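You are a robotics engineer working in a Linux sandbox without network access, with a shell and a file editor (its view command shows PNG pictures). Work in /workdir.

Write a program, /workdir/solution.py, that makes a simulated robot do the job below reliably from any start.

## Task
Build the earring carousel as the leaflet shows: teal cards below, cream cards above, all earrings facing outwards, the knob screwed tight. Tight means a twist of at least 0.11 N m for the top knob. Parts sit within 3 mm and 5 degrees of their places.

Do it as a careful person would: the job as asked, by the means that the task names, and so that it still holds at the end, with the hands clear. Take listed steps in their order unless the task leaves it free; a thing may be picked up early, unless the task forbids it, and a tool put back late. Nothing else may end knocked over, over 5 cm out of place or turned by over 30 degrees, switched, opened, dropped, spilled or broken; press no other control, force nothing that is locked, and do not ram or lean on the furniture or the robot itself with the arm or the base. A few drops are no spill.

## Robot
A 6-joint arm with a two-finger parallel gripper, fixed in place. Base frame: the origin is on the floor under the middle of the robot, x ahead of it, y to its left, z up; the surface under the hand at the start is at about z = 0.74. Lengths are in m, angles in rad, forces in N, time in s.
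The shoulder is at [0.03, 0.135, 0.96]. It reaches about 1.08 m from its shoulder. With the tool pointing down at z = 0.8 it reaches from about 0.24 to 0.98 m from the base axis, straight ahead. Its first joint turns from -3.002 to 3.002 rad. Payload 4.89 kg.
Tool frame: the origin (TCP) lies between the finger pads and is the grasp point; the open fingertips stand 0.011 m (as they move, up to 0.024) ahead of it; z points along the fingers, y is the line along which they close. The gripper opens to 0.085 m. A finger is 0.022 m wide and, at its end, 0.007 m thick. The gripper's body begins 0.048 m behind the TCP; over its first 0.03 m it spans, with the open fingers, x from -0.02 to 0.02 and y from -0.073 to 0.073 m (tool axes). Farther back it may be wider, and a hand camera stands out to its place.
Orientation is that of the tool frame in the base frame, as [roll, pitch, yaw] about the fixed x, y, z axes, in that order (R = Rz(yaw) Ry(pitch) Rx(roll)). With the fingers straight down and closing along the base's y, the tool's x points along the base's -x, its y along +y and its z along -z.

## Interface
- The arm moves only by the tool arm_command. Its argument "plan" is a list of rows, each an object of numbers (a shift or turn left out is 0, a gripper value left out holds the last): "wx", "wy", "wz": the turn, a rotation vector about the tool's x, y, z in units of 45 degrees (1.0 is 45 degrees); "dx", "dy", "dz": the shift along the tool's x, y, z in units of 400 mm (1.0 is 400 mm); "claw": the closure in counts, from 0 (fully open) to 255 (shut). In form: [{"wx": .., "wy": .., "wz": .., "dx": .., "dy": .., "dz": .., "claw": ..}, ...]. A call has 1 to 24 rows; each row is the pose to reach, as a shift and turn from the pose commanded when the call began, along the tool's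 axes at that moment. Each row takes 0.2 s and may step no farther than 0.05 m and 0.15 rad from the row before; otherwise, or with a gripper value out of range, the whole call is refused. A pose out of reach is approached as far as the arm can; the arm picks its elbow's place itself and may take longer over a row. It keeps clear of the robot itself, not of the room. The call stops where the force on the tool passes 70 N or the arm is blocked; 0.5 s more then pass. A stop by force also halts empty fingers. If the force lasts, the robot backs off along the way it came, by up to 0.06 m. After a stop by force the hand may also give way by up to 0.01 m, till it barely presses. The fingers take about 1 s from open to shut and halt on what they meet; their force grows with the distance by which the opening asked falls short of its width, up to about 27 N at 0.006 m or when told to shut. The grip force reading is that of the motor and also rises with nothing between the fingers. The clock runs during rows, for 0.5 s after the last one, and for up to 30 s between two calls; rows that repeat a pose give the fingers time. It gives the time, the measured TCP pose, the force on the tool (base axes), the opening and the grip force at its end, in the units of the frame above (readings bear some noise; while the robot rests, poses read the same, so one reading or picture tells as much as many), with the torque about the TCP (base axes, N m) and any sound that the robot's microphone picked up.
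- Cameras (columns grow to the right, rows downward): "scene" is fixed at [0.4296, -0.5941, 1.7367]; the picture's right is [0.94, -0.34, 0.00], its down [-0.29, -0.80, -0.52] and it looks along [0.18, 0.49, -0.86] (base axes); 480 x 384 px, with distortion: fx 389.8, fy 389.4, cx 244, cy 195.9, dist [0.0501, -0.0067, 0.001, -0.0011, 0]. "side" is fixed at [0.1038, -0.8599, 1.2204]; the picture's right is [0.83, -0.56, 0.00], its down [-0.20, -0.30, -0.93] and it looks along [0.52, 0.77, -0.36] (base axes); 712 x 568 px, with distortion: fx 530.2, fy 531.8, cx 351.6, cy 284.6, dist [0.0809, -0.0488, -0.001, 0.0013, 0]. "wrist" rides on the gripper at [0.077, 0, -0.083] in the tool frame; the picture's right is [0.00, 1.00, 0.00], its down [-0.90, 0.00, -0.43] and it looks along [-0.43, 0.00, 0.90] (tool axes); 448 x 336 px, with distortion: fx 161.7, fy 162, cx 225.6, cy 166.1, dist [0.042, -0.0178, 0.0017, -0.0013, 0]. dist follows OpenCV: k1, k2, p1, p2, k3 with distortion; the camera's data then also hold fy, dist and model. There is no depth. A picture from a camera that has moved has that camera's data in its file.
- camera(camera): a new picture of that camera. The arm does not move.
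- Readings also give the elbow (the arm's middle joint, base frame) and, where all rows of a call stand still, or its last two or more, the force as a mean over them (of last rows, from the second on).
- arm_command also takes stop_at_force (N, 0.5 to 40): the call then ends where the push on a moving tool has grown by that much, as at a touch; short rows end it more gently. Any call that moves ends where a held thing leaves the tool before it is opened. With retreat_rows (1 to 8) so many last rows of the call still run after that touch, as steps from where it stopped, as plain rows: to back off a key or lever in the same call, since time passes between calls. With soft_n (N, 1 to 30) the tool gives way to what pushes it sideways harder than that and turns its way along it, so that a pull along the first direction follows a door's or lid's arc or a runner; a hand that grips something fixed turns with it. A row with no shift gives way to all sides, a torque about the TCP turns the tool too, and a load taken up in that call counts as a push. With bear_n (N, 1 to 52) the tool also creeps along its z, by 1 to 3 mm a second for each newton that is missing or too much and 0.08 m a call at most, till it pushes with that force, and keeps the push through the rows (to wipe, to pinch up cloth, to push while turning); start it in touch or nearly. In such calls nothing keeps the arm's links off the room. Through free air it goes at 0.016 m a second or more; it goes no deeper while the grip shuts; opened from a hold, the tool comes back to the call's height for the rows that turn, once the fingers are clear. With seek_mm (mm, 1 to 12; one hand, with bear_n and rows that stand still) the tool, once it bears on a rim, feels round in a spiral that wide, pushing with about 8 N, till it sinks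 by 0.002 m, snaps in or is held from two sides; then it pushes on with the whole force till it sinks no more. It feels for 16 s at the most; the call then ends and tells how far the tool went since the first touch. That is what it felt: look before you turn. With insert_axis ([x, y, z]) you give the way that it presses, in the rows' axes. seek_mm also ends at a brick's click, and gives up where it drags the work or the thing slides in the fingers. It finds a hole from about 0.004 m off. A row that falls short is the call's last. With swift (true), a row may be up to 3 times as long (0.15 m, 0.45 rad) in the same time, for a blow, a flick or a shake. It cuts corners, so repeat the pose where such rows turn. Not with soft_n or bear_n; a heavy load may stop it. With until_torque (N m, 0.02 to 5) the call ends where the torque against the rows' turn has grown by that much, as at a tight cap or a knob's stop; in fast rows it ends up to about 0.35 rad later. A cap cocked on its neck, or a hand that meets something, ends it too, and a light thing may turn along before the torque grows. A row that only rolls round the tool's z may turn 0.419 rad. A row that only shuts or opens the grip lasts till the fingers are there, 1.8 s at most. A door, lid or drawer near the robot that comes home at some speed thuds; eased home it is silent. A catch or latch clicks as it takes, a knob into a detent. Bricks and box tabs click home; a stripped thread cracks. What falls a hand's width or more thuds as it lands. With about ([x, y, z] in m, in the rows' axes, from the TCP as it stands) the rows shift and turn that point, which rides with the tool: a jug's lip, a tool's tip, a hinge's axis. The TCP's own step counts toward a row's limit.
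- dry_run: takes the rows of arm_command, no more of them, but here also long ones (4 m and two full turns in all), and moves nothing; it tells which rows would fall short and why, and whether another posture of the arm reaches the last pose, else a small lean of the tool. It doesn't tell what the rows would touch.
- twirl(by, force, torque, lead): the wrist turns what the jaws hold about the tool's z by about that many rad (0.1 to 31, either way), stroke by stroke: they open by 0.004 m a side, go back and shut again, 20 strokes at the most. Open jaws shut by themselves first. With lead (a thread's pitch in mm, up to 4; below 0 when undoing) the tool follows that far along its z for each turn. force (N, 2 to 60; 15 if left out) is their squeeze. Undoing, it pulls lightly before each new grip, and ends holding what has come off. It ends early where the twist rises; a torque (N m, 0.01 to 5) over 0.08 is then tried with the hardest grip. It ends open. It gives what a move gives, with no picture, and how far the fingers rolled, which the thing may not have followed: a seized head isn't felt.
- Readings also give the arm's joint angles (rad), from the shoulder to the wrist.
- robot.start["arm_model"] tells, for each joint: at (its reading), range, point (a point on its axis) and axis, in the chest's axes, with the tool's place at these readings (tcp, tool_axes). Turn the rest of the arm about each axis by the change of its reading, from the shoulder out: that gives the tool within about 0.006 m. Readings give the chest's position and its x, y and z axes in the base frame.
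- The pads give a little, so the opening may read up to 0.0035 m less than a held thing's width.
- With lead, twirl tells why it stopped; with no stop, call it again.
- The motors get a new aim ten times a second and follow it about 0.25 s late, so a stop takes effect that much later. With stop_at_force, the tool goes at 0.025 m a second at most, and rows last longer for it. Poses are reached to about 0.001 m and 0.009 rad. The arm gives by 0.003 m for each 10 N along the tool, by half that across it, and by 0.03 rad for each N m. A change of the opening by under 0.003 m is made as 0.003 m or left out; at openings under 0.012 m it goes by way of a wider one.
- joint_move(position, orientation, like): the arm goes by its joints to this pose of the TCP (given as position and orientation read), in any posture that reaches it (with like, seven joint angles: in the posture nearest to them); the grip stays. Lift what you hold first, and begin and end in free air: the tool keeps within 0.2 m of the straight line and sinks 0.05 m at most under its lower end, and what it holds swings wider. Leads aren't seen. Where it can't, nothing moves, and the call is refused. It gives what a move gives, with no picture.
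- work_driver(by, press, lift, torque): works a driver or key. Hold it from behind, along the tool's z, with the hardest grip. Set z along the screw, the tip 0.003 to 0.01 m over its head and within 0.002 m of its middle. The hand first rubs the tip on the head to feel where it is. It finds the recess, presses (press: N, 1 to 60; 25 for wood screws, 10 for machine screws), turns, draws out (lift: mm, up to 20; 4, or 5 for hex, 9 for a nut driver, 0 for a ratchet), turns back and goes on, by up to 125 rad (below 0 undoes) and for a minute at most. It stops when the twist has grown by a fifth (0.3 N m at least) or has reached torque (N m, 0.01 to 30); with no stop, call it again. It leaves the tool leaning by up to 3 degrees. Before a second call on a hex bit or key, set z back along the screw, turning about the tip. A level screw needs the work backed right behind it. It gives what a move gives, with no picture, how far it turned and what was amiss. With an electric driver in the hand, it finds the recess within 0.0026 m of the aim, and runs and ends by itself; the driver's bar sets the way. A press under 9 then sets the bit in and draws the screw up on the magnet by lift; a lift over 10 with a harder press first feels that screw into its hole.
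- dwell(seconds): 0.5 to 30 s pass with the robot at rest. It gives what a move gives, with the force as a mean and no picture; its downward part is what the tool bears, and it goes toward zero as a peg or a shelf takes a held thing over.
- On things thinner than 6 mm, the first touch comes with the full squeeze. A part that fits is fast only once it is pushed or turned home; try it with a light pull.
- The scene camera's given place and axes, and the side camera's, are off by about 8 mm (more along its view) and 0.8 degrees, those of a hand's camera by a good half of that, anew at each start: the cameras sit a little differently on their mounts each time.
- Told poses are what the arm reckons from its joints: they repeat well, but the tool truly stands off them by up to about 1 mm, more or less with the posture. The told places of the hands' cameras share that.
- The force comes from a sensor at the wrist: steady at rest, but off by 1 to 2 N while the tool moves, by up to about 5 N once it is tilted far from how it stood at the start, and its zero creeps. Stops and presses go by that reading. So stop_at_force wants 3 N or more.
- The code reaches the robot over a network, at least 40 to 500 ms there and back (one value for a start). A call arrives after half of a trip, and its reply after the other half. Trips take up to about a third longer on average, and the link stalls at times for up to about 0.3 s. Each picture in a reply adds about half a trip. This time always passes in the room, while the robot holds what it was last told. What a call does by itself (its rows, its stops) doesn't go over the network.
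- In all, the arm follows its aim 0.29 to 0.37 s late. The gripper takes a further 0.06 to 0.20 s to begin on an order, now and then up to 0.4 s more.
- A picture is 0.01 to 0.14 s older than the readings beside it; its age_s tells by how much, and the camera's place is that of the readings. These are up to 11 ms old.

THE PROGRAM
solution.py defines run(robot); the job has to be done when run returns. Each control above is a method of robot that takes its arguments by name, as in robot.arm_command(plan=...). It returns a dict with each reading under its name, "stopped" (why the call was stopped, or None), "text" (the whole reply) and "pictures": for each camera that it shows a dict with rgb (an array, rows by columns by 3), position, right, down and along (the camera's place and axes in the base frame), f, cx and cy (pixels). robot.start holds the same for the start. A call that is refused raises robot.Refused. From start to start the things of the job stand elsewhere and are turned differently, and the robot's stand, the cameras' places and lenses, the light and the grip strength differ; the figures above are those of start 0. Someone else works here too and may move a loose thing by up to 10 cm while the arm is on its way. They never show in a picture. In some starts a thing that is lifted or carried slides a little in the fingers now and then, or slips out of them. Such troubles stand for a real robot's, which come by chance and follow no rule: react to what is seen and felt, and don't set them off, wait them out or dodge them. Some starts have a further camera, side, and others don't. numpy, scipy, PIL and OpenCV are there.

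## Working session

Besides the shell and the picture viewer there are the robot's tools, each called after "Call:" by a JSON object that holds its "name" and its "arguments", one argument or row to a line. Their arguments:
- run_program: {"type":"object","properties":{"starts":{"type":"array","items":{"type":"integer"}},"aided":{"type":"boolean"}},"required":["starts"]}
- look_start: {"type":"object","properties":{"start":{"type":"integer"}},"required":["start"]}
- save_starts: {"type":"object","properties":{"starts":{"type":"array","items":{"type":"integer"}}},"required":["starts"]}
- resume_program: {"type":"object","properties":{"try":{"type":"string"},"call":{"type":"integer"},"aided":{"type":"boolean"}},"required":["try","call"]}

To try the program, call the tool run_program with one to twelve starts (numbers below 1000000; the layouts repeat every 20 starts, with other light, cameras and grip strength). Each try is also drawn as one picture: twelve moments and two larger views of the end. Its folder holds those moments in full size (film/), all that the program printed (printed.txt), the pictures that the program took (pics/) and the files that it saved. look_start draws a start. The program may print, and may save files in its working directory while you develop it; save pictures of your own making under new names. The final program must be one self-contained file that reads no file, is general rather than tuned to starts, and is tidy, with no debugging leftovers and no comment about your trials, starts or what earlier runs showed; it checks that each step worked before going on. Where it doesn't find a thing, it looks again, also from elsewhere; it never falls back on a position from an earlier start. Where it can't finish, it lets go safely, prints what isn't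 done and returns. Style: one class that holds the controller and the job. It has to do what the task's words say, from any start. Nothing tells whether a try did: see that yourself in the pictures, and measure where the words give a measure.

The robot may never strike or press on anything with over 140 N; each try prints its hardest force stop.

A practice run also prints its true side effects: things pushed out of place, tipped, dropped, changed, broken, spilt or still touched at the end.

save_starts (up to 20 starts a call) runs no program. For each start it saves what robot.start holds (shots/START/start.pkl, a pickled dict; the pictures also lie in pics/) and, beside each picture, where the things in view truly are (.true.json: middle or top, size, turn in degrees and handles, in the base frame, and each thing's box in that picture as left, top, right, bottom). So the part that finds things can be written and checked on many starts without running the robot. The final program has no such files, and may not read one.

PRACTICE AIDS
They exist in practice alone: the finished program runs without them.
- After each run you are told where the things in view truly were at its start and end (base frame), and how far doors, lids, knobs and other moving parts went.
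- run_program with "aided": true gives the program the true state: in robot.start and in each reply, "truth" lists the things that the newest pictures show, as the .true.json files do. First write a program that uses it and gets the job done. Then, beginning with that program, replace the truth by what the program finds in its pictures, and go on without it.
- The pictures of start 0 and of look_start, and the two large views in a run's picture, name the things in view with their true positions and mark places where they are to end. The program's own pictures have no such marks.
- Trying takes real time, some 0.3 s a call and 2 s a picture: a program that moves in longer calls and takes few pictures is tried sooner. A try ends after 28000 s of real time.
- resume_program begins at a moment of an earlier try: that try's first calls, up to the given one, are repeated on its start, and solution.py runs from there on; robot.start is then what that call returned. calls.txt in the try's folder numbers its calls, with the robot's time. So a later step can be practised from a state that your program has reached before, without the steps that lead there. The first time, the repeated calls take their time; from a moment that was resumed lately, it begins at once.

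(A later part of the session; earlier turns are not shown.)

Call:
{"name": "run_program", "arguments": {
  "starts": [12,15,3,16],
  "aided": true
}}

```text
start 12: the program ran to its end; ended at 567 s after 228 calls; force stops 0; side effects: none; picture: runs/034_start12/film.png
truly, at the start (base frame, m): carousel foot middle [0.655, -0.044, 0.842], turned -105.0 degrees; bearing ring middle [0.573, 0.361, 0.745], turned -157.0 degrees; spacer tube middle [0.648, 0.474, 0.767], turned 87.0 degrees; large tier middle [0.596, 0.183, 0.76], turned -155.0 degrees; earring card middle [0.846, 0.406, 0.782], turned -88.0 degrees; earring card middle [0.854, 0.202, 0.782], turned -88.0 degrees; earring card middle [0.798, -0.146, 0.782], turned -94.0 degrees; earring card middle [0.793, -0.214, 0.782], turned -94.0 degrees; small tier middle [0.424, -0.232, 0.775], turned 86.0 degrees; earring card middle [0.849, 0.338, 0.782], turned -88.0 degrees; earring card middle [0.857, 0.134, 0.782], turned -88.0 degrees; earring card middle [0.802, -0.078, 0.782], turned -94.0 degrees; earring card middle [0.784, -0.349, 0.782], turned -94.0 degrees; top knob middle [0.648, -0.363, 0.749], turned -147.0 degrees
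truly, at the end (base frame, m): carousel foot middle [0.656, -0.046, 0.842], turned -107.0 degrees; bearing ring middle [0.656, -0.046, 0.761], turned -159.0 degrees; spacer tube middle [0.648, 0.474, 0.767], turned 87.0 degrees; large tier middle [0.656, -0.046, 0.786], turned -166.0 degrees; earring card middle [0.715, -0.031, 0.806], turned 104.0 degrees; earring card middle [0.753, 0.048, 0.742], turned -33.0 degrees; earring card middle [0.671, -0.105, 0.806], turned 14.0 degrees; earring card middle [0.598, -0.06, 0.806], turned -76.0 degrees; small tier middle [0.424, -0.232, 0.775], turned 86.0 degrees; earring card middle [0.849, 0.338, 0.782], turned -88.0 degrees; earring card middle [0.857, 0.134, 0.782], turned -88.0 degrees; earring card middle [0.802, -0.078, 0.782], turned -94.0 degrees; earring card middle [0.784, -0.349, 0.782], turned -94.0 degrees; top knob middle [0.648, -0.363, 0.749], turned -147.0 degrees; card rack middle [0.795, -0.214, 0.751], turned -94.0 degrees; earring card middle [0.788, -0.281, 0.782], turned -94.0 degrees
Setback at teal card 2: the arm stopped in row 0: the held thing left the tool.
Setback at teal card 2: the arm did not get where it was sent.
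Setback at teal card 3: the arm stopped in row 0: the held thing left the tool.
The carousel is built.

start 15: the program ran to its end; ended at 491 s after 174 calls; force stops 0; side effects: none; picture: runs/034_start15/film.png
truly, at the start (base frame, m): carousel foot middle [0.614, -0.073, 0.842], turned 66.0 degrees; bearing ring middle [0.696, 0.054, 0.745], turned 95.0 degrees; spacer tube middle [0.715, 0.199, 0.767], turned -159.0 degrees; large tier middle [0.582, 0.206, 0.76], turned 164.0 degrees; earring card middle [0.793, 0.336, 0.782], turned -90.0 degrees; earring card middle [0.793, 0.132, 0.782], turned -90.0 degrees; earring card middle [0.775, -0.263, 0.782], turned -91.0 degrees; earring card middle [0.774, -0.331, 0.782], turned -91.0 degrees; small tier middle [0.612, -0.286, 0.775], turned 39.0 degrees; earring card middle [0.793, 0.268, 0.782], turned -90.0 degrees; earring card middle [0.793, 0.064, 0.782], turned -90.0 degrees; earring card middle [0.777, -0.195, 0.782], turned -91.0 degrees; earring card middle [0.771, -0.467, 0.782], turned -91.0 degrees; top knob middle [0.621, -0.403, 0.749], turned 36.0 degrees; earring card middle [0.793, 0.2, 0.782], turned -90.0 degrees; card rack middle [0.795, 0.2, 0.751], turned -90.0 degrees
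truly, at the end (base frame, m): carousel foot middle [0.614, -0.073, 0.842], turned 66.0 degrees; bearing ring middle [0.614, -0.073, 0.761], turned 52.0 degrees; spacer tube middle [0.715, 0.199, 0.767], turned -159.0 degrees; large tier middle [0.614, -0.073, 0.786], turned 159.0 degrees; earring card middle [0.67, -0.094, 0.806], turned 69.0 degrees; earring card middle [0.793, 0.132, 0.782], turned -90.0 degrees; earring card middle [0.775, -0.263, 0.782], turned -91.0 degrees; earring card middle [0.286, -0.273, 0.742], turned -93.0 degrees; small tier middle [0.612, -0.286, 0.775], turned 39.0 degrees; earring card middle [0.793, 0.268, 0.782], turned -90.0 degrees; earring card middle [0.793, 0.064, 0.782], turned -90.0 degrees; earring card middle [0.777, -0.195, 0.782], turned -91.0 degrees; earring card middle [0.771, -0.467, 0.782], turned -91.0 degrees; top knob middle [0.621, -0.403, 0.749], turned 36.0 degrees
Setback at teal card 1: the arm stopped in row 0: the held thing left the tool.
Setback at teal card 2: the arm stopped in row 0: the held thing left the tool.
Setback at teal card 2: the arm did not get where it was sent.
Setback at teal card 2: the arm did not get where it was sent.
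Setback at teal card 2: the arm did not get where it was sent.
Setback at teal card 2: there is no clear way to take the teal card.
Setback at teal card 2: there is no clear way to take the teal card.
Setback at teal card 2: there is no clear way to take the teal card.
Setback at teal card 2: there is no clear way to take the teal card.
Not done: teal card 2, teal card 3, teal card 4, the spacer, the small tier, the knob, cream card 1, cream card 2, cream card 3, cream card 4

start 3: the program ran to its end; ended at 1953 s after 738 calls; force stops 0; side effects: none; picture: runs/034_start3/film.png
truly, at the start (base frame, m): carousel foot middle [0.628, -0.001, 0.842], turned -95.0 degrees; bearing ring middle [0.637, 0.35, 0.745], turned 12.0 degrees; spacer tube middle [0.492, 0.218, 0.767], turned 173.0 degrees; large tier middle [0.62, 0.18, 0.76], turned -84.0 degrees; earring card middle [0.758, 0.251, 0.782], turned -85.0 degrees; earring card middle [0.777, 0.048, 0.782], turned -85.0 degrees; earring card middle [0.693, -0.202, 0.782], turned -80.0 degrees; earring card middle [0.704, -0.269, 0.782], turned -80.0 degrees; small tier middle [0.485, -0.2, 0.775], turned 87.0 degrees; earring card middle [0.765, 0.184, 0.782], turned -85.0 degrees; earring card middle [0.783, -0.019, 0.782], turned -85.0 degrees; earring card middle [0.681, -0.135, 0.782], turned -80.0 degrees; earring card middle [0.727, -0.403, 0.782], turned -80.0 degrees; top knob middle [0.539, -0.379, 0.749], turned -95.0 degrees; card rack middle [0.706, -0.269, 0.751], turned -80.0 degrees; earring card middle [0.716, -0.336, 0.782], turned -80.0 degrees
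truly, at the end (base frame, m): carousel foot middle [0.628, -0.001, 0.842], turned -95.0 degrees; bearing ring middle [0.627, 0.0, 0.761], turned 8.0 degrees; spacer tube middle [0.492, 0.218, 0.767], turned 173.0 degrees; large tier middle [0.628, -0.001, 0.786], turned -91.0 degrees; earring card middle [0.567, 0.0, 0.806], turned -91.0 degrees; earring card middle [0.234, -0.28, 0.742], turned 91.0 degrees; earring card middle [0.693, -0.202, 0.782], turned -80.0 degrees; earring card middle [0.704, -0.269, 0.782], turned -80.0 degrees; small tier middle [0.485, -0.2, 0.775], turned 87.0 degrees; earring card middle [0.766, 0.187, 0.782], turned -85.0 degrees; earring card middle [0.785, -0.017, 0.782], turned -85.0 degrees; earring card middle [0.681, -0.135, 0.782], turned -80.0 degrees; earring card middle [0.727, -0.403, 0.782], turned -80.0 degrees; top knob middle [0.539, -0.379, 0.749], turned -95.0 degrees
Setback at teal card 2: the arm stopped in row 0: the held thing left the tool.
Setback at teal card 2: there is no clear way to take the teal card.
Setback at teal card 2: there is no clear way to take the teal card.
Setback at teal card 2: there is no clear way to take the teal card.
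Setback at teal card 2: there is no clear way to take the teal card.
Setback at teal card 2: there is no clear way to take the teal card.
Setback at teal card 2: there is no clear way to take the teal card.
Setback at teal card 2: the arm did not get where it was sent.
Not done: teal card 2, teal card 3, teal card 4, the spacer, the small tier, the knob, cream card 1, cream card 2, cream card 3, cream card 4

start 16: the program ran to its end; ended at 1426 s after 566 calls; force stops 0; side effects: none; picture: runs/034_start16/film.png
truly, at the start (base frame, m): carousel foot middle [0.697, -0.054, 0.842], turned 61.0 degrees; bearing ring middle [0.724, 0.434, 0.745], turned 31.0 degrees; spacer tube middle [0.808, 0.45, 0.767], turned 115.0 degrees; large tier middle [0.637, 0.192, 0.76], turned -122.0 degrees; earring card middle [0.874, 0.348, 0.782], turned -81.0 degrees; earring card middle [0.906, 0.146, 0.782], turned -81.0 degrees; earring card middle [0.847, -0.217, 0.782], turned -87.0 degrees; earring card middle [0.851, -0.285, 0.782], turned -87.0 degrees; small tier middle [0.726, -0.253, 0.775], turned 166.0 degrees; earring card middle [0.885, 0.28, 0.782], turned -81.0 degrees; earring card middle [0.917, 0.079, 0.782], turned -81.0 degrees; earring card middle [0.844, -0.149, 0.782], turned -87.0 degrees; earring card middle [0.858, -0.421, 0.782], turned -87.0 degrees; top knob middle [0.66, -0.383, 0.749], turned -50.0 degrees; earring card middle [0.895, 0.213, 0.782], turned -81.0 degrees; card rack middle [0.897, 0.214, 0.751], turned -81.0 degrees
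truly, at the end (base frame, m): carousel foot middle [0.697, -0.054, 0.842], turned 61.0 degrees; bearing ring middle [0.698, -0.054, 0.761], turned 22.0 degrees; spacer tube middle [0.808, 0.45, 0.767], turned 115.0 degrees; large tier middle [0.698, -0.054, 0.786], turned -115.0 degrees; earring card middle [0.625, -0.005, 0.766], turned -115.0 degrees; earring card middle [0.906, 0.146, 0.782], turned -81.0 degrees; earring card middle [0.847, -0.217, 0.782], turned -87.0 degrees; earring card middle [0.851, -0.285, 0.782], turned -87.0 degrees; small tier middle [0.726, -0.253, 0.775], turned 166.0 degrees; earring card middle [0.885, 0.28, 0.782], turned -81.0 degrees; earring card middle [0.917, 0.079, 0.782], turned -81.0 degrees; earring card middle [0.844, -0.149, 0.782], turned -87.0 degrees; earring card middle [0.858, -0.421, 0.782], turned -87.0 degrees; top knob middle [0.66, -0.383, 0.749], turned -50.0 degrees; earring card middle [0.895, 0.213, 0.782], turned -81.0 degrees; card rack middle [0.897, 0.214, 0.751], turned -81.0 degrees
Setback at teal card 1: the arm stopped in row 0: the held thing left the tool.
Setback at teal card 1: there is no clear way to take the teal card.
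Setback at teal card 1: there is no clear way to take the teal card.
Setback at teal card 1: there is no clear way to take the teal card.
Setback at teal card 1: there is no clear way to take the teal card.
Setback at teal card 1: there is no clear way to take the teal card.
Setback at teal card 1: there is no clear way to take the teal card.
Setback at teal card 1: there is no clear way to take the teal card.
Not done: teal card 1, teal card 2, teal card 3, teal card 4, the spacer, the small tier, the knob, cream card 1, cream card 2, cream card 3, cream card 4
```

```bash
cd /workdir; sed 's/  */ /g' runs/034_start12/log.txt | awk '/STEP 4/,0' | cut -c1-170 | head -70
```

```text
[54 117s] STEP 4 teal card 2
[56 122s] measure rack v [14] True 64/64 move [-0. -0. 0. 0. 0. 0.] err [0.1 0.3 0.7] yaw 0.0 tilt 0
[56 122s] seated teal card 39/39 move [ 0.1 -0.2 -0.2 0.1 0.8 -0. ] err [1.7 0.3 0.2] yaw 0.2 tilt 1
[56 122s] read True pattern 0.53
[56 122s] PICK teal card tilt 40 gyaw 90.0 roll 1.9 span 0.77 gaps [20. 20. 18.3 20. 20. 20. 20. ]
[58 127s] measure rack v [15] True 60/60 move [-0.7 0.2 0. 0. 0. 0. ] err [0.8 0.1 0.7] yaw 0.0 tilt 0
[62 134s] picked w 0.002 err [ 1.3 0.5 -0.2] yaw 0.2 tilt 0
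[62 134s] ENTER roll 1.0 gaps [20. 20. 14.1 20. 20. 20. 20. ] held err [ 1.3 0.5 -0.2] yaw 0.2 tilt 0
[62 134s] INJECT teal card row 11 of 19
[63 134s] STOP [] row 0: the held thing left the tool [0.5073, -0.0229, 0.876] [-0.7, 3.1, 1.3] 0.0 
[64 134s] SLIDE teal card world [ -0.6 75.9 -88.4] tilt 0.0 -> 90.0 at [0.508, 0.045, 0.742] after 7.2 w 0.0
[64 139s] PRINT Setback at teal card 2: the arm stopped in row 0: the held thing left the tool.
[68 146s] LOST ['teal card'] v 16
[68 146s] search teal card [16] 0.91 at [509.7 44.4 1. ] lean 90 x_up 1.00 top -169 base None err [ 1.7 -0.6 -0.8] yaw -3.8 tilt 90 cpu 0.9
[70 150s] search teal card [16, 17] 0.96 at [508.8 44.2 1. ] lean 90 x_up 1.00 top -169 base None err [ 0.8 -0.8 -0.8] yaw -4.2 tilt 90 cpu 1.5
[70 150s] LOCATED teal card at [508.8 44.2 1. ] lean 90 x_up -1.00 top -169 base None err [ 0.8 -0.8 -0.8] yaw -16.4 tilt 90
[71 170s] STOP [3] row 8: the force on the tool changed by a [0.5232, 0.047, 0.7681] [-0.1, 0.2, 0.9] 0.0 
[77 192s] DRAG True 72 at [342.1 267.7 1. ] lean 90 x_up -1.00 top -169 base None err [-4.9 6.7 -0.8] yaw -16.4 tilt 90
[79 194s] measure teal card v [18] True 79/79 move [ 0. 8.1 -4. -0.2 -0. 0. ] err [ 0.6 -0.7 -0.8] yaw -16.2 tilt 90
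[80 200s] STOP [3] row 8: the force on the tool changed by a [0.3622, 0.2633, 0.768] [-0.3, 0.6, 1.5] 0.0 
[84 209s] DRAG True 11 at [331.1 252.8 1. ] lean 90 x_up -1.00 top 180 base None err [-0.9 -0.2 -0.8] yaw -20.3 tilt 90
[86 211s] measure teal card v [19] True 77/77 move [ 0. -1.9 -1.8 -4.3 -0. 0. ] err [ 1. -0.9 -0.8] yaw -16.0 tilt 90
[87 213s] STOP [3] row 8: the force on the tool changed by a [0.3471, 0.2529, 0.7681] [-0.1, 0.5, 1.2] 0.0 
[91 222s] DRAG True 15 at [281.3 273. 1. ] lean 90 x_up -1.00 top -176 base None err [-1.7 -0. -0.8] yaw -16.0 tilt 90
[93 224s] measure teal card v [20] True 77/77 move [ 0. 0.8 -1.9 -0.1 -0. 0. ] err [ 0.3 -0.7 -0.8] yaw -15.9 tilt 90
[93 224s] PICK teal card tilt 0 gyaw -90.0 roll 1.6 span 0.42 gaps [20. 20. 20. 20. 20. 8. 20.]
[95 236s] PRINT Setback at teal card 2: the arm did not get where it was sent.
[98 252s] STOP [3] row 8: the force on the tool changed by a [0.2976, 0.273, 0.7681] [-0.5, 0.5, 1.5] 0.0 
[100 256s] STOP [12] row 14: the force on the tool changed by [0.3383, 0.2862, 0.7658] [1.3, 1.5, 2.8] 0.0 
[102 261s] DRAG True 35 at [323.8 285.9 1. ] lean 90 x_up -1.00 top -176 base None err [23.8 8.9 -0.8] yaw -16.9 tilt 90
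[104 263s] LOST ['teal card'] v 21
[104 263s] measure teal card v [21] False 29/77 move [ 0. 8.2 -0.1 -0.5 -0. 0. ] err [23.8 8.9 -0.8] yaw -16.9 tilt 90
[106 266s] search teal card [22] 0.88 at [301.1 274.6 1. ] lean 90 x_up 1.00 top -175 base None err [ 1.1 -2.4 -0.8] yaw 2.7 tilt 90 cpu 0.7
[108 270s] search teal card [22, 23] 0.89 at [300.5 276.5 1. ] lean 90 x_up 1.00 top -175 base None err [ 0.5 -0.5 -0.8] yaw -4.2 tilt 90 cpu 0.9
[108 270s] LOCATED teal card at [300.5 276.5 1. ] lean 90 x_up -1.00 top -175 base None err [ 0.5 -0.5 -0.8] yaw -40.5 tilt 90
[109 279s] STOP [3] row 8: the force on the tool changed by a [0.315, 0.2771, 0.768] [-0.1, 0.4, 1.5] 0.0 
[114 292s] DRAG True 31 at [336.3 373. 1. ] lean 90 x_up -1.00 top -175 base None err [17.3 62. -0.8] yaw -42.5 tilt 90
[116 294s] measure teal card v [24] False 0/79 move [ 0. 0. 0. 0. -0. -0.] err [17.3 62. -0.8] yaw -42.5 tilt 90
[118 298s] search teal card [25] 0.89 at [320.3 308.7 1. ] lean 90 x_up 1.00 top -173 base None err [ 1.3 -2.3 -0.8] yaw 37.5 tilt 90 cpu 0.8
[120 302s] search teal card [25, 26] 0.96 at [320.2 310.3 1. ] lean 90 x_up 1.00 top -173 base None err [ 1.2 -0.7 -0.8] yaw 44.8 tilt 90 cpu 1.4
[120 302s] LOCATED teal card at [320.2 310.3 1. ] lean 90 x_up -1.00 top -173 base None err [ 1.2 -0.7 -0.8] yaw -9.7 tilt 90
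[121 306s] STOP [3] row 8: the force on the tool changed by a [0.3348, 0.312, 0.768] [0.8, 0.0, 2.0] 0.0 
[125 316s] DRAG True 20 at [281.3 373. 1. ] lean 90 x_up -1.00 top -173 base None err [-3.7 10. -0.8] yaw -9.7 tilt 90
[127 318s] measure teal card v [27] False 28/79 move [ 0. -0.1 -3.1 -0.1 -0. -0. ] err [-3.7 10. -0.8] yaw -9.7 tilt 90
[129 321s] LOST ['teal card'] v 28
[129 321s] search teal card [28] 0.9 at [286.7 361.1 1. ] lean 90 x_up 1.00 top -173 base None err [ 1.7 -1.9 -0.8] yaw 0.8 tilt 90 cpu 0.5
[131 325s] search teal card [28, 29] 0.92 at [285.8 362.9 1. ] lean 90 x_up 1.00 top -173 base None err [ 0.8 -0.1 -0.8] yaw -4.7 tilt 90 cpu 1.4
[131 325s] LOCATED teal card at [285.8 362.9 1. ] lean 90 x_up -1.00 top -173 base None err [ 0.8 -0.1 -0.8] yaw 32.2 tilt 90
[131 325s] PICK teal card tilt 0 gyaw -90.0 roll 1.6 span 0.5 gaps [20. 20. 20. 20. 20. 5.5 20. ]
[137 342s] picked w 0.002 err [-0.1 -0.1 1. ] yaw -41.9 tilt 90
[137 342s] ENTER roll -0.4 gaps [20. 20. 13.8 20. 20. 20. 20. ] held err [-0.1 -0.1 1. ] yaw -41.9 tilt 90
[138 342s] SLIDE teal card world [-0.2 0.5 0.5] tilt 91.0 -> 53.0 at [0.272, 0.372, 1.088] after 15.5 w 0.002
[139 356s] SLIDE teal card world [-0. -0.4 -0.4] tilt 53.0 -> 0.0 at [0.635, 0.024, 0.835] after 21.0 w 0.002
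[141 362s] measure large tier v [30] True 91/94 move [0.5 0.6 0. 0. 0. 0. ] err [0.5 0.1 0.2] yaw -0.2 tilt 0
[143 366s] entered [ 0.6 -0.5] h 5.9 F [0.9, -0.4, -1.6]
[144 367s] let go at 0.2 F [1.1, -0.3, -1.1]
[148 375s] measure foot v [31] True 123/168 move [-0.1 0.3 0. 0. 0. -0.2] err [ 0.2 -0.3 -0.3] yaw 0.0 tilt 0
[148 375s] seated teal card 38/38 move [ 0.1 -0.9 -0.2 0.2 1.3 0. ] err [-0.2 -3. 0.2] yaw -0.4 tilt 2
[148 375s] read True pattern 0.53
[148 375s] STEP 5 teal card 3
[150 379s] measure rack v [32] True 59/59 move [ 0.5 -0.6 0. 0. 0. 0.1] err [0. 0.6 0.7] yaw 0.0 tilt 0
[150 379s] seated teal card 39/39 move [ 0.1 0.2 -0.2 0.3 0.5 0.4] err [2. 0.6 0.2] yaw 0.3 tilt 1
[150 379s] read True pattern 0.48
[150 379s] PICK teal card tilt 40 gyaw -90.0 roll -2.3 span 0.72 gaps [20. 20. 18.3 20. 20. 20. 16. ]
[152 383s] measure rack v [33] True 64/64 move [ 0.3 0.4 0. 0. 0. -0.2] err [-0.2 0.2 0.7] yaw 0.0 tilt 0
[156 390s] picked w 0.002 err [ 1.1 0.2 -0.1] yaw 0.1 tilt 0
[156 390s] ENTER roll -2.6 gaps [20. 20. 14.4 20. 20. 20. 20. ] held err [ 1.1 0.2 -0.1] yaw 0.1 tilt 0
[156 390s] INJECT teal card row 7 of 13
[157 390s] STOP [] row 0: the held thing left the tool [0.5787, -0.1045, 0.8798] [1.0, -1.9, -1.5] 0.0 
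[158 390s] SLIDE teal card world [ 59.4 109.8 -28. ] tilt 0.0 -> 2.0 at [0.635, 0.013, 0.806] after 6.5 w 0.0
```

```bash
cd /workdir && sed 's/  */ /g' runs/034_start15/log.txt | awk '/STEP 3/,0' | cut -c1-170 | head -70
```

```text
[36 84s] STEP 3 teal card 1
[38 88s] measure rack v [10] True 54/54 move [ 0. -0.7 0. 0. 0. 0.1] err [0.2 0.1 0.7] yaw 0.0 tilt 0
[38 88s] seated teal card 35/39 move [ 0. -0.3 -0.2 0.2 0.6 -0. ] err [2.1 0.1 0.2] yaw 0.0 tilt 1
[38 88s] read True pattern 0.48
[38 88s] PICK teal card tilt 40 gyaw -90.0 roll -1.5 span 0.65 gaps [20. 20. 18.3 20. 20. 20. 20. ]
[40 94s] measure rack v [11] True 54/54 move [ 0.8 0.9 0. 0. 0. -0.1] err [-0.6 -0.8 0.7] yaw 0.0 tilt 0
[44 101s] picked w 0.0019 err [ 1.1 -0.9 -0.2] yaw -0.1 tilt 0
[44 101s] ENTER roll -2.0 gaps [20. 20. 14. 20. 20. 20. 20.] held err [ 1.1 -0.9 -0.2] yaw -0.1 tilt 0
[44 101s] INJECT teal card row 15 of 19
[45 101s] STOP [] row 0: the held thing left the tool [0.5565, -0.0598, 0.8809] [-0.3, -0.9, -2.1] 0.0 
[46 101s] SLIDE teal card world [-88.9 56.2 -92.7] tilt 0.0 -> 90.0 at [0.47, 0.005, 0.742] after 8.5 w 0.0
[46 108s] PRINT Setback at teal card 1: the arm stopped in row 0: the held thing left the tool.
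[50 115s] LOST ['teal card'] v 12
[50 115s] search teal card [12] 0.93 at [470.8 6.1 1. ] lean 90 x_up 1.00 top -20 base None err [ 0.8 1.1 -0.8] yaw -5.9 tilt 90 cpu 0.9
[52 120s] search teal card [12, 13] 0.97 at [470.3 5.7 1. ] lean 90 x_up 1.00 top -20 base None err [ 0.3 0.7 -0.8] yaw 12.9 tilt 90 cpu 1.2
[52 120s] LOCATED teal card at [470.3 5.7 1. ] lean 90 x_up -1.00 top 160 base None err [ 0.3 0.7 -0.8] yaw 27.6 tilt 90
[53 146s] STOP [3] row 8: the force on the tool changed by a [0.4834, 0.0009, 0.7681] [0.2, 0.1, 0.3] 0.0 
[59 169s] DRAG True 72 at [ 351.3 -251.3 1. ] lean 90 x_up -1.00 top 160 base None err [-0.7 0.7 -0.8] yaw 27.6 tilt 90
[61 171s] measure teal card v [14] True 78/78 move [-0. -0.1 -1.3 -0. -0. 0. ] err [ 0.5 0.4 -0.8] yaw 27.7 tilt 90
[62 178s] STOP [3] row 8: the force on the tool changed by a [0.3664, -0.2564, 0.7679] [0.0, 0.3, 1.5] 0.0 
[66 188s] DRAG True 16 at [ 352.1 -254.4 1. ] lean 90 x_up -1.00 top 180 base None err [ 1.1 0.6 -0.8] yaw 28.6 tilt 90
[68 190s] measure teal card v [15] True 80/80 move [-0. 1.4 1.1 0.7 0. -0. ] err [-0. -0.4 -0.8] yaw 28.0 tilt 90
[69 194s] STOP [3] row 8: the force on the tool changed by a [0.3654, -0.2556, 0.7683] [-0.7, -0.2, 1.7] 0.0 
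[73 205s] DRAG True 20 at [ 281.5 -275. 1. ] lean 90 x_up -1.00 top 179 base None err [-0.5 1. -0.8] yaw 28.0 tilt 90
[75 207s] measure teal card v [16] True 80/80 move [ 0. 0.5 -0.4 0. 0. -0. ] err [-0.1 0.5 -0.8] yaw 27.9 tilt 90
[75 207s] PICK teal card tilt 0 gyaw -90.0 roll 1.6 span 0.46 gaps [20. 20. 20. 20. 20. 9.6 20. ]
[81 227s] picked w 0.0019 err [-0.5 0.2 1.7] yaw -41.1 tilt 90
[81 227s] ENTER roll 2.0 gaps [20. 20. 17.8 20. 20. 20. 20. ] held err [-0.5 0.2 1.7] yaw -41.1 tilt 90
[82 227s] SLIDE teal card world [ 0. -0.4 -0.1] tilt 91.0 -> 18.0 at [0.571, -0.189, 0.812] after 8.3 w 0.0019
[83 233s] SLIDE teal card world [ 0. -0.4 -0.2] tilt 18.0 -> 0.0 at [0.669, -0.094, 0.835] after 11.2 w 0.0019
[84 236s] measure large tier v [17] True 277/355 move [ 0.5 0.2 0. 0. 0. -0.1] err [1.1 0.4 0.2] yaw -0.0 tilt 0
[86 241s] entered [0.5 0.2] h 6.6 F [0.1, 0.8, 1.2]
[87 242s] let go at 0.8 F [-0.8, 0.2, 1.9]
[91 250s] measure foot v [18] True 135/179 move [ 0.4 -0. 0. 0. 0. 0.1] err [-0. 0.4 -0.3] yaw 0.0 tilt 0
[91 250s] seated teal card 38/38 move [ 0.1 0.2 -0.2 0.2 1.5 0.1] err [-1.8 0.7 0.2] yaw 0.1 tilt 3
[91 250s] read True pattern 0.48
[91 250s] STEP 4 teal card 2
[94 258s] measure rack v [19] True 60/60 move [ 0.7 -0.1 0. 0. 0. 0.1] err [-0.2 -0.2 0.7] yaw 0.0 tilt 0
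[94 258s] seated teal card 37/39 move [ 0.1 -0.1 -0.2 -0. 0.8 0. ] err [ 1.8 -0.2 0.2] yaw -0.2 tilt 1
[94 258s] read True pattern 0.49
[94 258s] PICK teal card tilt 40 gyaw 90.0 roll 1.1 span 0.63 gaps [20. 20. 18.3 20. 20. 20. 8. ]
[96 263s] measure rack v [20] True 64/64 move [-0.5 -0.1 0. 0. 0. -0.2] err [ 0.4 -0.1 0.7] yaw 0.0 tilt 0
[100 271s] picked w 0.0019 err [ 1.5 -0.1 0. ] yaw 0.7 tilt 0
[100 271s] ENTER roll 2.0 gaps [20. 20. 14.1 20. 20. 20. 20. ] held err [ 1.5 -0.1 0. ] yaw 0.7 tilt 0
[100 271s] INJECT teal card row 22 of 24
[101 271s] STOP [] row 0: the held thing left the tool [0.5231, -0.0456, 0.881] [-0.3, 0.5, 1.9] 0.0 
[102 271s] SLIDE teal card world [-75.4 -7. -93.1] tilt 0.0 -> 90.0 at [0.444, -0.06, 0.742] after 9.6 w 0.0
[102 278s] PRINT Setback at teal card 2: the arm stopped in row 0: the held thing left the tool.
[106 284s] LOST ['teal card'] v 21
[106 284s] search teal card [21] 0.89 at [442.1 -61.6 1. ] lean 90 x_up 1.00 top 158 base None err [-1.9 -1.6 -0.8] yaw -27.1 tilt 90 cpu 0.5
[108 288s] search teal card [21, 22] 0.96 at [444. -61.1 1. ] lean 90 x_up 1.00 top 158 base None err [-0. -1.1 -0.8] yaw -26.2 tilt 90 cpu 1.0
[108 288s] LOCATED teal card at [444. -61.1 1. ] lean 90 x_up -1.00 top 158 base None err [-0. -1.1 -0.8] yaw -12.9 tilt 90
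[109 304s] STOP [3] row 8: the force on the tool changed by a [0.4565, -0.0662, 0.768] [0.5, -0.8, -0.1] 0.0 
[115 324s] DRAG True 61 at [ 336.5 -275. 1. ] lean 90 x_up -1.00 top 158 base None err [-22.5 -43. -0.8] yaw -14.9 tilt 90
[117 326s] measure teal card v [23] False 3/79 move [ 0. 0.5 -5.2 0.7 0. 0. ] err [-22.5 -43. -0.8] yaw -14.9 tilt 90
[119 330s] search teal card [24] 0.92 at [ 358. -233.1 1. ] lean 90 x_up 1.00 top 160 base None err [-1. -1.1 -0.8] yaw 18.7 tilt 90 cpu 0.9
[121 334s] search teal card [24, 25] 0.96 at [ 358.7 -232.3 1. ] lean 90 x_up 1.00 top 160 base None err [-0.3 -0.3 -0.8] yaw -17.3 tilt 90 cpu 1.5
[121 334s] LOCATED teal card at [ 358.7 -232.3 1. ] lean 90 x_up -1.00 top 160 base None err [-0.3 -0.3 -0.8] yaw -37.9 tilt 90
[122 344s] STOP [3] row 8: the force on the tool changed by a [0.3719, -0.2372, 0.7677] [0.3, 0.1, 1.5] 0.0 
[126 353s] DRAG True 14 at [ 336.5 -275. 1. ] lean 90 x_up -1.00 top 160 base None err [ -4.5 -10. -0.8] yaw -37.9 tilt 90
[128 356s] measure teal card v [26] False 28/78 move [-0. 0.1 -1.2 0.1 0. -0. ] err [ -4.5 -10. -0.8] yaw -37.9 tilt 90
[130 359s] LOST ['teal card'] v 27
[130 359s] search teal card [27] 0.9 at [ 339.9 -266.5 1. ] lean 90 x_up 1.00 top 160 base None err [-1.1 -1.5 -0.8] yaw -5.8 tilt 90 cpu 0.8
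[132 364s] search teal card [27, 28] 0.86 at [ 341.4 -265.3 1. ] lean 90 x_up 1.00 top 160 base None err [ 0.4 -0.3 -0.8] yaw 30.9 tilt 90 cpu 0.9
[132 364s] LOCATED teal card at [ 341.4 -265.3 1. ] lean 90 x_up -1.00 top 160 base None err [ 0.4 -0.3 -0.8] yaw 9.9 tilt 90
[133 371s] STOP [3] row 8: the force on the tool changed by a [0.3548, -0.2698, 0.7678] [0.4, -0.5, 0.0] 0.0 
[137 381s] DRAG True 16 at [ 341. -268. 1.] lean 90 x_up -1.00 top 180 base None err [ 2. -1. -0.8] yaw 17.5 tilt 90
[139 383s] measure teal card v [29] True 79/79 move [-0. 3.8 1.7 7.8 0. -0. ] err [ 0.6 -0.2 -0.8] yaw 9.8 tilt 90
[140 388s] STOP [3] row 8: the force on the tool changed by a [0.353, -0.2691, 0.7678] [0.5, -0.6, 0.2] 0.0 
[144 397s] DRAG True 9 at [ 319.6 -267.8 1. ] lean 90 x_up -1.00 top 180 base None err [-3.4 -1.8 -0.8] yaw 12.5 tilt 90
```

```bash
cd /workdir && sed 's/  */ /g' runs/034_start12/log.txt | awk '/^\[158/,0' | cut -c1-170 | head -70
```

```text
[158 390s] SLIDE teal card world [ 59.4 109.8 -28. ] tilt 0.0 -> 2.0 at [0.635, 0.013, 0.806] after 6.5 w 0.0
[158 395s] PRINT Setback at teal card 3: the arm stopped in row 0: the held thing left the tool.
[162 400s] LOST ['teal card'] v 34
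[162 400s] search teal card [34] 0.92 at [ 550.8 -182.1 1. ] lean 90 x_up 1.00 top 12 base None err [-2.2 0.9 -0.8] yaw -39.1 tilt 90 cpu 0.8
[164 405s] search teal card [34, 35] 0.95 at [ 552. -183. 1.] lean 90 x_up 1.00 top 12 base None err [-1. 0. -0.8] yaw 3.7 tilt 90 cpu 1.3
[164 405s] LOCATED teal card at [ 552. -183. 1.] lean 90 x_up -1.00 top -168 base None err [-1. 0. -0.8] yaw -14.6 tilt 90
[165 419s] STOP [3] row 8: the force on the tool changed by a [0.5659, -0.18, 0.7682] [0.8, 0.0, 1.1] 0.0 
[171 441s] DRAG True 72 at [ 403.1 -372. 1. ] lean 90 x_up -1.00 top -168 base None err [-1.9 -0. -0.8] yaw -14.6 tilt 90
[173 443s] measure teal card v [36] True 78/78 move [ 0. -0.5 -1.6 -0.1 0. 0. ] err [-0.5 0.8 -0.8] yaw -14.5 tilt 90
[174 449s] STOP [3] row 8: the force on the tool changed by a [0.4185, -0.3682, 0.7683] [0.6, 0.5, 1.7] 0.0 
[178 459s] DRAG True 19 at [ 335.8 -377. 1. ] lean 90 x_up -1.00 top -168 base None err [-0.2 1. -0.8] yaw -14.5 tilt 90
[180 461s] measure teal card v [37] True 79/79 move [ 0. 1. -0.4 -0.1 0. 0. ] err [ 0.5 0. -0.8] yaw -14.4 tilt 90
[181 465s] STOP [3] row 8: the force on the tool changed by a [0.3501, -0.3753, 0.7685] [0.5, 0.1, 1.1] 0.0 
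[185 474s] DRAG True 12 at [ 323.4 -387.5 1. ] lean 90 x_up -1.00 top 180 base None err [ 0.4 0.5 -0.8] yaw -14.4 tilt 90
[187 476s] measure teal card v [38] True 79/79 move [ 0. -0.4 0.3 -0.3 0. 0. ] err [ 0.1 0.8 -0.8] yaw -14.2 tilt 90
[188 478s] STOP [3] row 8: the force on the tool changed by a [0.3373, -0.3875, 0.7682] [0.6, 0.7, 0.9] 0.0 
[192 487s] DRAG True 12 at [ 280.8 -377. 1. ] lean 90 x_up -1.00 top -180 base None err [-0.2 -0. -0.8] yaw -14.2 tilt 90
[194 489s] measure teal card v [39] True 79/79 move [ 0. -0.1 -0.9 -0.1 0. 0. ] err [ 0.7 -0. -0.8] yaw -14.0 tilt 90
[194 489s] PICK teal card tilt 0 gyaw 90.0 roll -1.6 span 0.54 gaps [20. 20. 20. 20. 20. 9.1 20. ]
[199 502s] picked w 0.002 err [ 0.9 -0. 1.2] yaw 35.2 tilt 90
[199 502s] ENTER roll 0.5 gaps [20. 20. 13.7 20. 20. 20. 20. ] held err [ 0.9 -0. 1.2] yaw 35.2 tilt 90
[200 502s] SLIDE teal card world [0.7 0.2 0.6] tilt 91.0 -> 6.0 at [0.555, -0.158, 0.818] after 8.0 w 0.002
[201 508s] SLIDE teal card world [-0.3 -0.8 -0.7] tilt 6.0 -> 0.0 at [0.6, -0.066, 0.836] after 9.8 w 0.002
[202 510s] measure large tier v [40] True 45/45 move [-0.1 -0.2 0. 0. 0. 0.1] err [ 0.2 -0.5 0.2] yaw -0.3 tilt 0
[204 514s] entered [0.1 0.2] h 6.0 F [1.1, -1.8, -0.8]
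[205 515s] let go at 0.3 F [0.9, -2.0, -0.1]
[209 524s] measure foot v [41] True 121/150 move [-0.2 -0. 0. 0. 0. 0.1] err [-0. -0.3 -0.3] yaw 0.0 tilt 0
[209 524s] seated teal card 38/39 move [ 0. 0.3 -0.1 0.1 0.4 0.1] err [1.8 1.1 0.2] yaw -0.2 tilt 2
[209 524s] read True pattern 0.48
[209 524s] STEP 6 teal card 4
[211 527s] measure rack v [42] True 67/67 move [-0. -0.1 0. 0. 0. 0. ] err [-0.2 0.2 0.7] yaw 0.0 tilt 0
[211 527s] seated teal card 39/39 move [ 0.1 -0.1 -0.2 -0. 0.8 -0. ] err [1.3 0.1 0.2] yaw 0.1 tilt 1
[211 527s] read True pattern 0.53
[211 527s] PICK teal card tilt 30 gyaw -90.0 roll -2.1 span 0.68 gaps [20. 20. 20. 20. 20. 20. 8.9]
[213 531s] measure rack v [43] True 58/58 move [ 0.3 0.3 0. 0. 0. -0.2] err [-0.5 -0. 0.7] yaw 0.0 tilt 0
[217 538s] picked w 0.002 err [ 1.3 -0.4 -0.4] yaw -0.0 tilt 0
[217 538s] ENTER roll 2.6 gaps [20. 20. 7.2 20. 20. 20. 20. ] held err [ 1.3 -0.4 -0.4] yaw -0.0 tilt 0
[220 548s] measure large tier v [44] True 156/206 move [-0.2 -0.2 0. 0. 0. -0. ] err [-0.1 -0.6 0.2] yaw -0.2 tilt 0
[222 552s] entered [ 0.2 -0.2] h 6.2 F [0.5, -0.7, -0.7]
[223 553s] let go at 0.6 F [0.7, -0.8, -0.8]
[228 567s] measure foot v [45] True 105/151 move [ 1. -2.6 0. 0. 0. -6.1] err [-0.1 -1. -0.3] yaw 0.0 tilt 0
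[228 567s] seated teal card 33/33 move [ 0.1 -0.6 -0.2 0.3 1.4 0.1] err [-0.4 1.9 0.2] yaw 0.7 tilt 3
[228 567s] read True pattern 0.53
[228 567s] PRINT The carousel is built.
[228 567s] real 739 cpu 112 pics 46
```

```bash
cd /workdir && sed 's/  */ /g' runs/034_start15/log.txt | awk '/^\[144/,0' | cut -c1-170 | head -40; cat show.py
```

```text
[144 397s] DRAG True 9 at [ 319.6 -267.8 1. ] lean 90 x_up -1.00 top 180 base None err [-3.4 -1.8 -0.8] yaw 12.5 tilt 90
[146 399s] measure teal card v [30] True 79/79 move [-0. 1. -4.2 3.3 0. -0. ] err [ 0.8 -0.9 -0.8] yaw 9.3 tilt 90
[147 402s] STOP [3] row 8: the force on the tool changed by a [0.338, -0.2681, 0.7679] [-0.6, -0.3, 0.9] 0.0 
[151 411s] DRAG True 12 at [ 281.5 -275. 1. ] lean 90 x_up -1.00 top 177 base None err [-4.5 -2. -0.8] yaw 9.3 tilt 90
[153 413s] measure teal card v [31] True 79/79 move [-0. -1.1 -4.4 0.3 0. -0. ] err [ 0. -1. -0.8] yaw 9.0 tilt 90
[153 413s] PICK teal card tilt 0 gyaw -90.0 roll 1.6 span 0.42 gaps [20. 20. 20. 20. 20. 5.6 20. ]
[155 426s] PRINT Setback at teal card 2: the arm did not get where it was sent.
[157 429s] PICK teal card tilt 0 gyaw -90.0 roll 1.6 span 0.42 gaps [20. 20. 20. 20. 20. 5.6 20. ]
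[160 438s] PRINT Setback at teal card 2: the arm did not get where it was sent.
[164 456s] PRINT Setback at teal card 2: the arm did not get where it was sent.
[166 459s] DRAG False 35 at [ 286. -274. 1.] lean 90 x_up -1.00 top 176 base None err [ 0. -1. -0.8] yaw 9.0 tilt 90
[166 459s] PRINT Setback at teal card 2: there is no clear way to take the teal card.
[168 467s] DRAG False 35 at [ 286. -274. 1.] lean 90 x_up -1.00 top 176 base None err [ 0. -1. -0.8] yaw 9.0 tilt 90
[168 467s] PRINT Setback at teal card 2: there is no clear way to take the teal card.
[170 475s] DRAG False 35 at [ 286. -274. 1.] lean 90 x_up -1.00 top 176 base None err [ 0. -1. -0.8] yaw 9.0 tilt 90
[170 475s] PRINT Setback at teal card 2: there is no clear way to take the teal card.
[172 483s] DRAG False 35 at [ 286. -274. 1.] lean 90 x_up -1.00 top 176 base None err [ 0. -1. -0.8] yaw 9.0 tilt 90
[172 483s] PRINT Setback at teal card 2: there is no clear way to take the teal card.
[172 483s] STEP 5 clearing the hand
[174 491s] PRINT Not done: teal card 2, teal card 3, teal card 4, the spacer, the small tier, the knob, cream card 1, cream card 2, cream card 3, cream card 4
[174 491s] real 613 cpu 115 pics 32
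exec(open('off.py').read())
# usage: show.py scale cols run:k[:x0,y0,w,h] ...
sc=float(sys.argv[1]); cols=int(sys.argv[2]); ims=[]; cache={}
for a in sys.argv[3:]:
    p=a.split(':'); 
    if p[0] not in cache: cache[p[0]]=restore(p[0])
    B=cache[p[0]]; k=int(p[1].rstrip('r')); setstate(B,B.L['views'][k]); v=view(B,k)
    im=draw(B,v,scale=sc) if not p[1].endswith('r') else cv2.resize(np.clip(v.rgb,0,255).astype(np.uint8),None,fx=sc,fy=sc,interpolation=cv2.INTER_CUBIC)
    if len(p)>2: x,y,w,h=(int(int(q)*sc) for q in p[2].split(',')); im=im[y:y+h,x:x+w].copy()
    cv2.putText(im,a[:3]+a[9:].split(':')[0]+':'+p[1],(3,14),0,0.5,(255,255,0),1); ims.append(im)
montage(ims,cols,'v/a.png')
```

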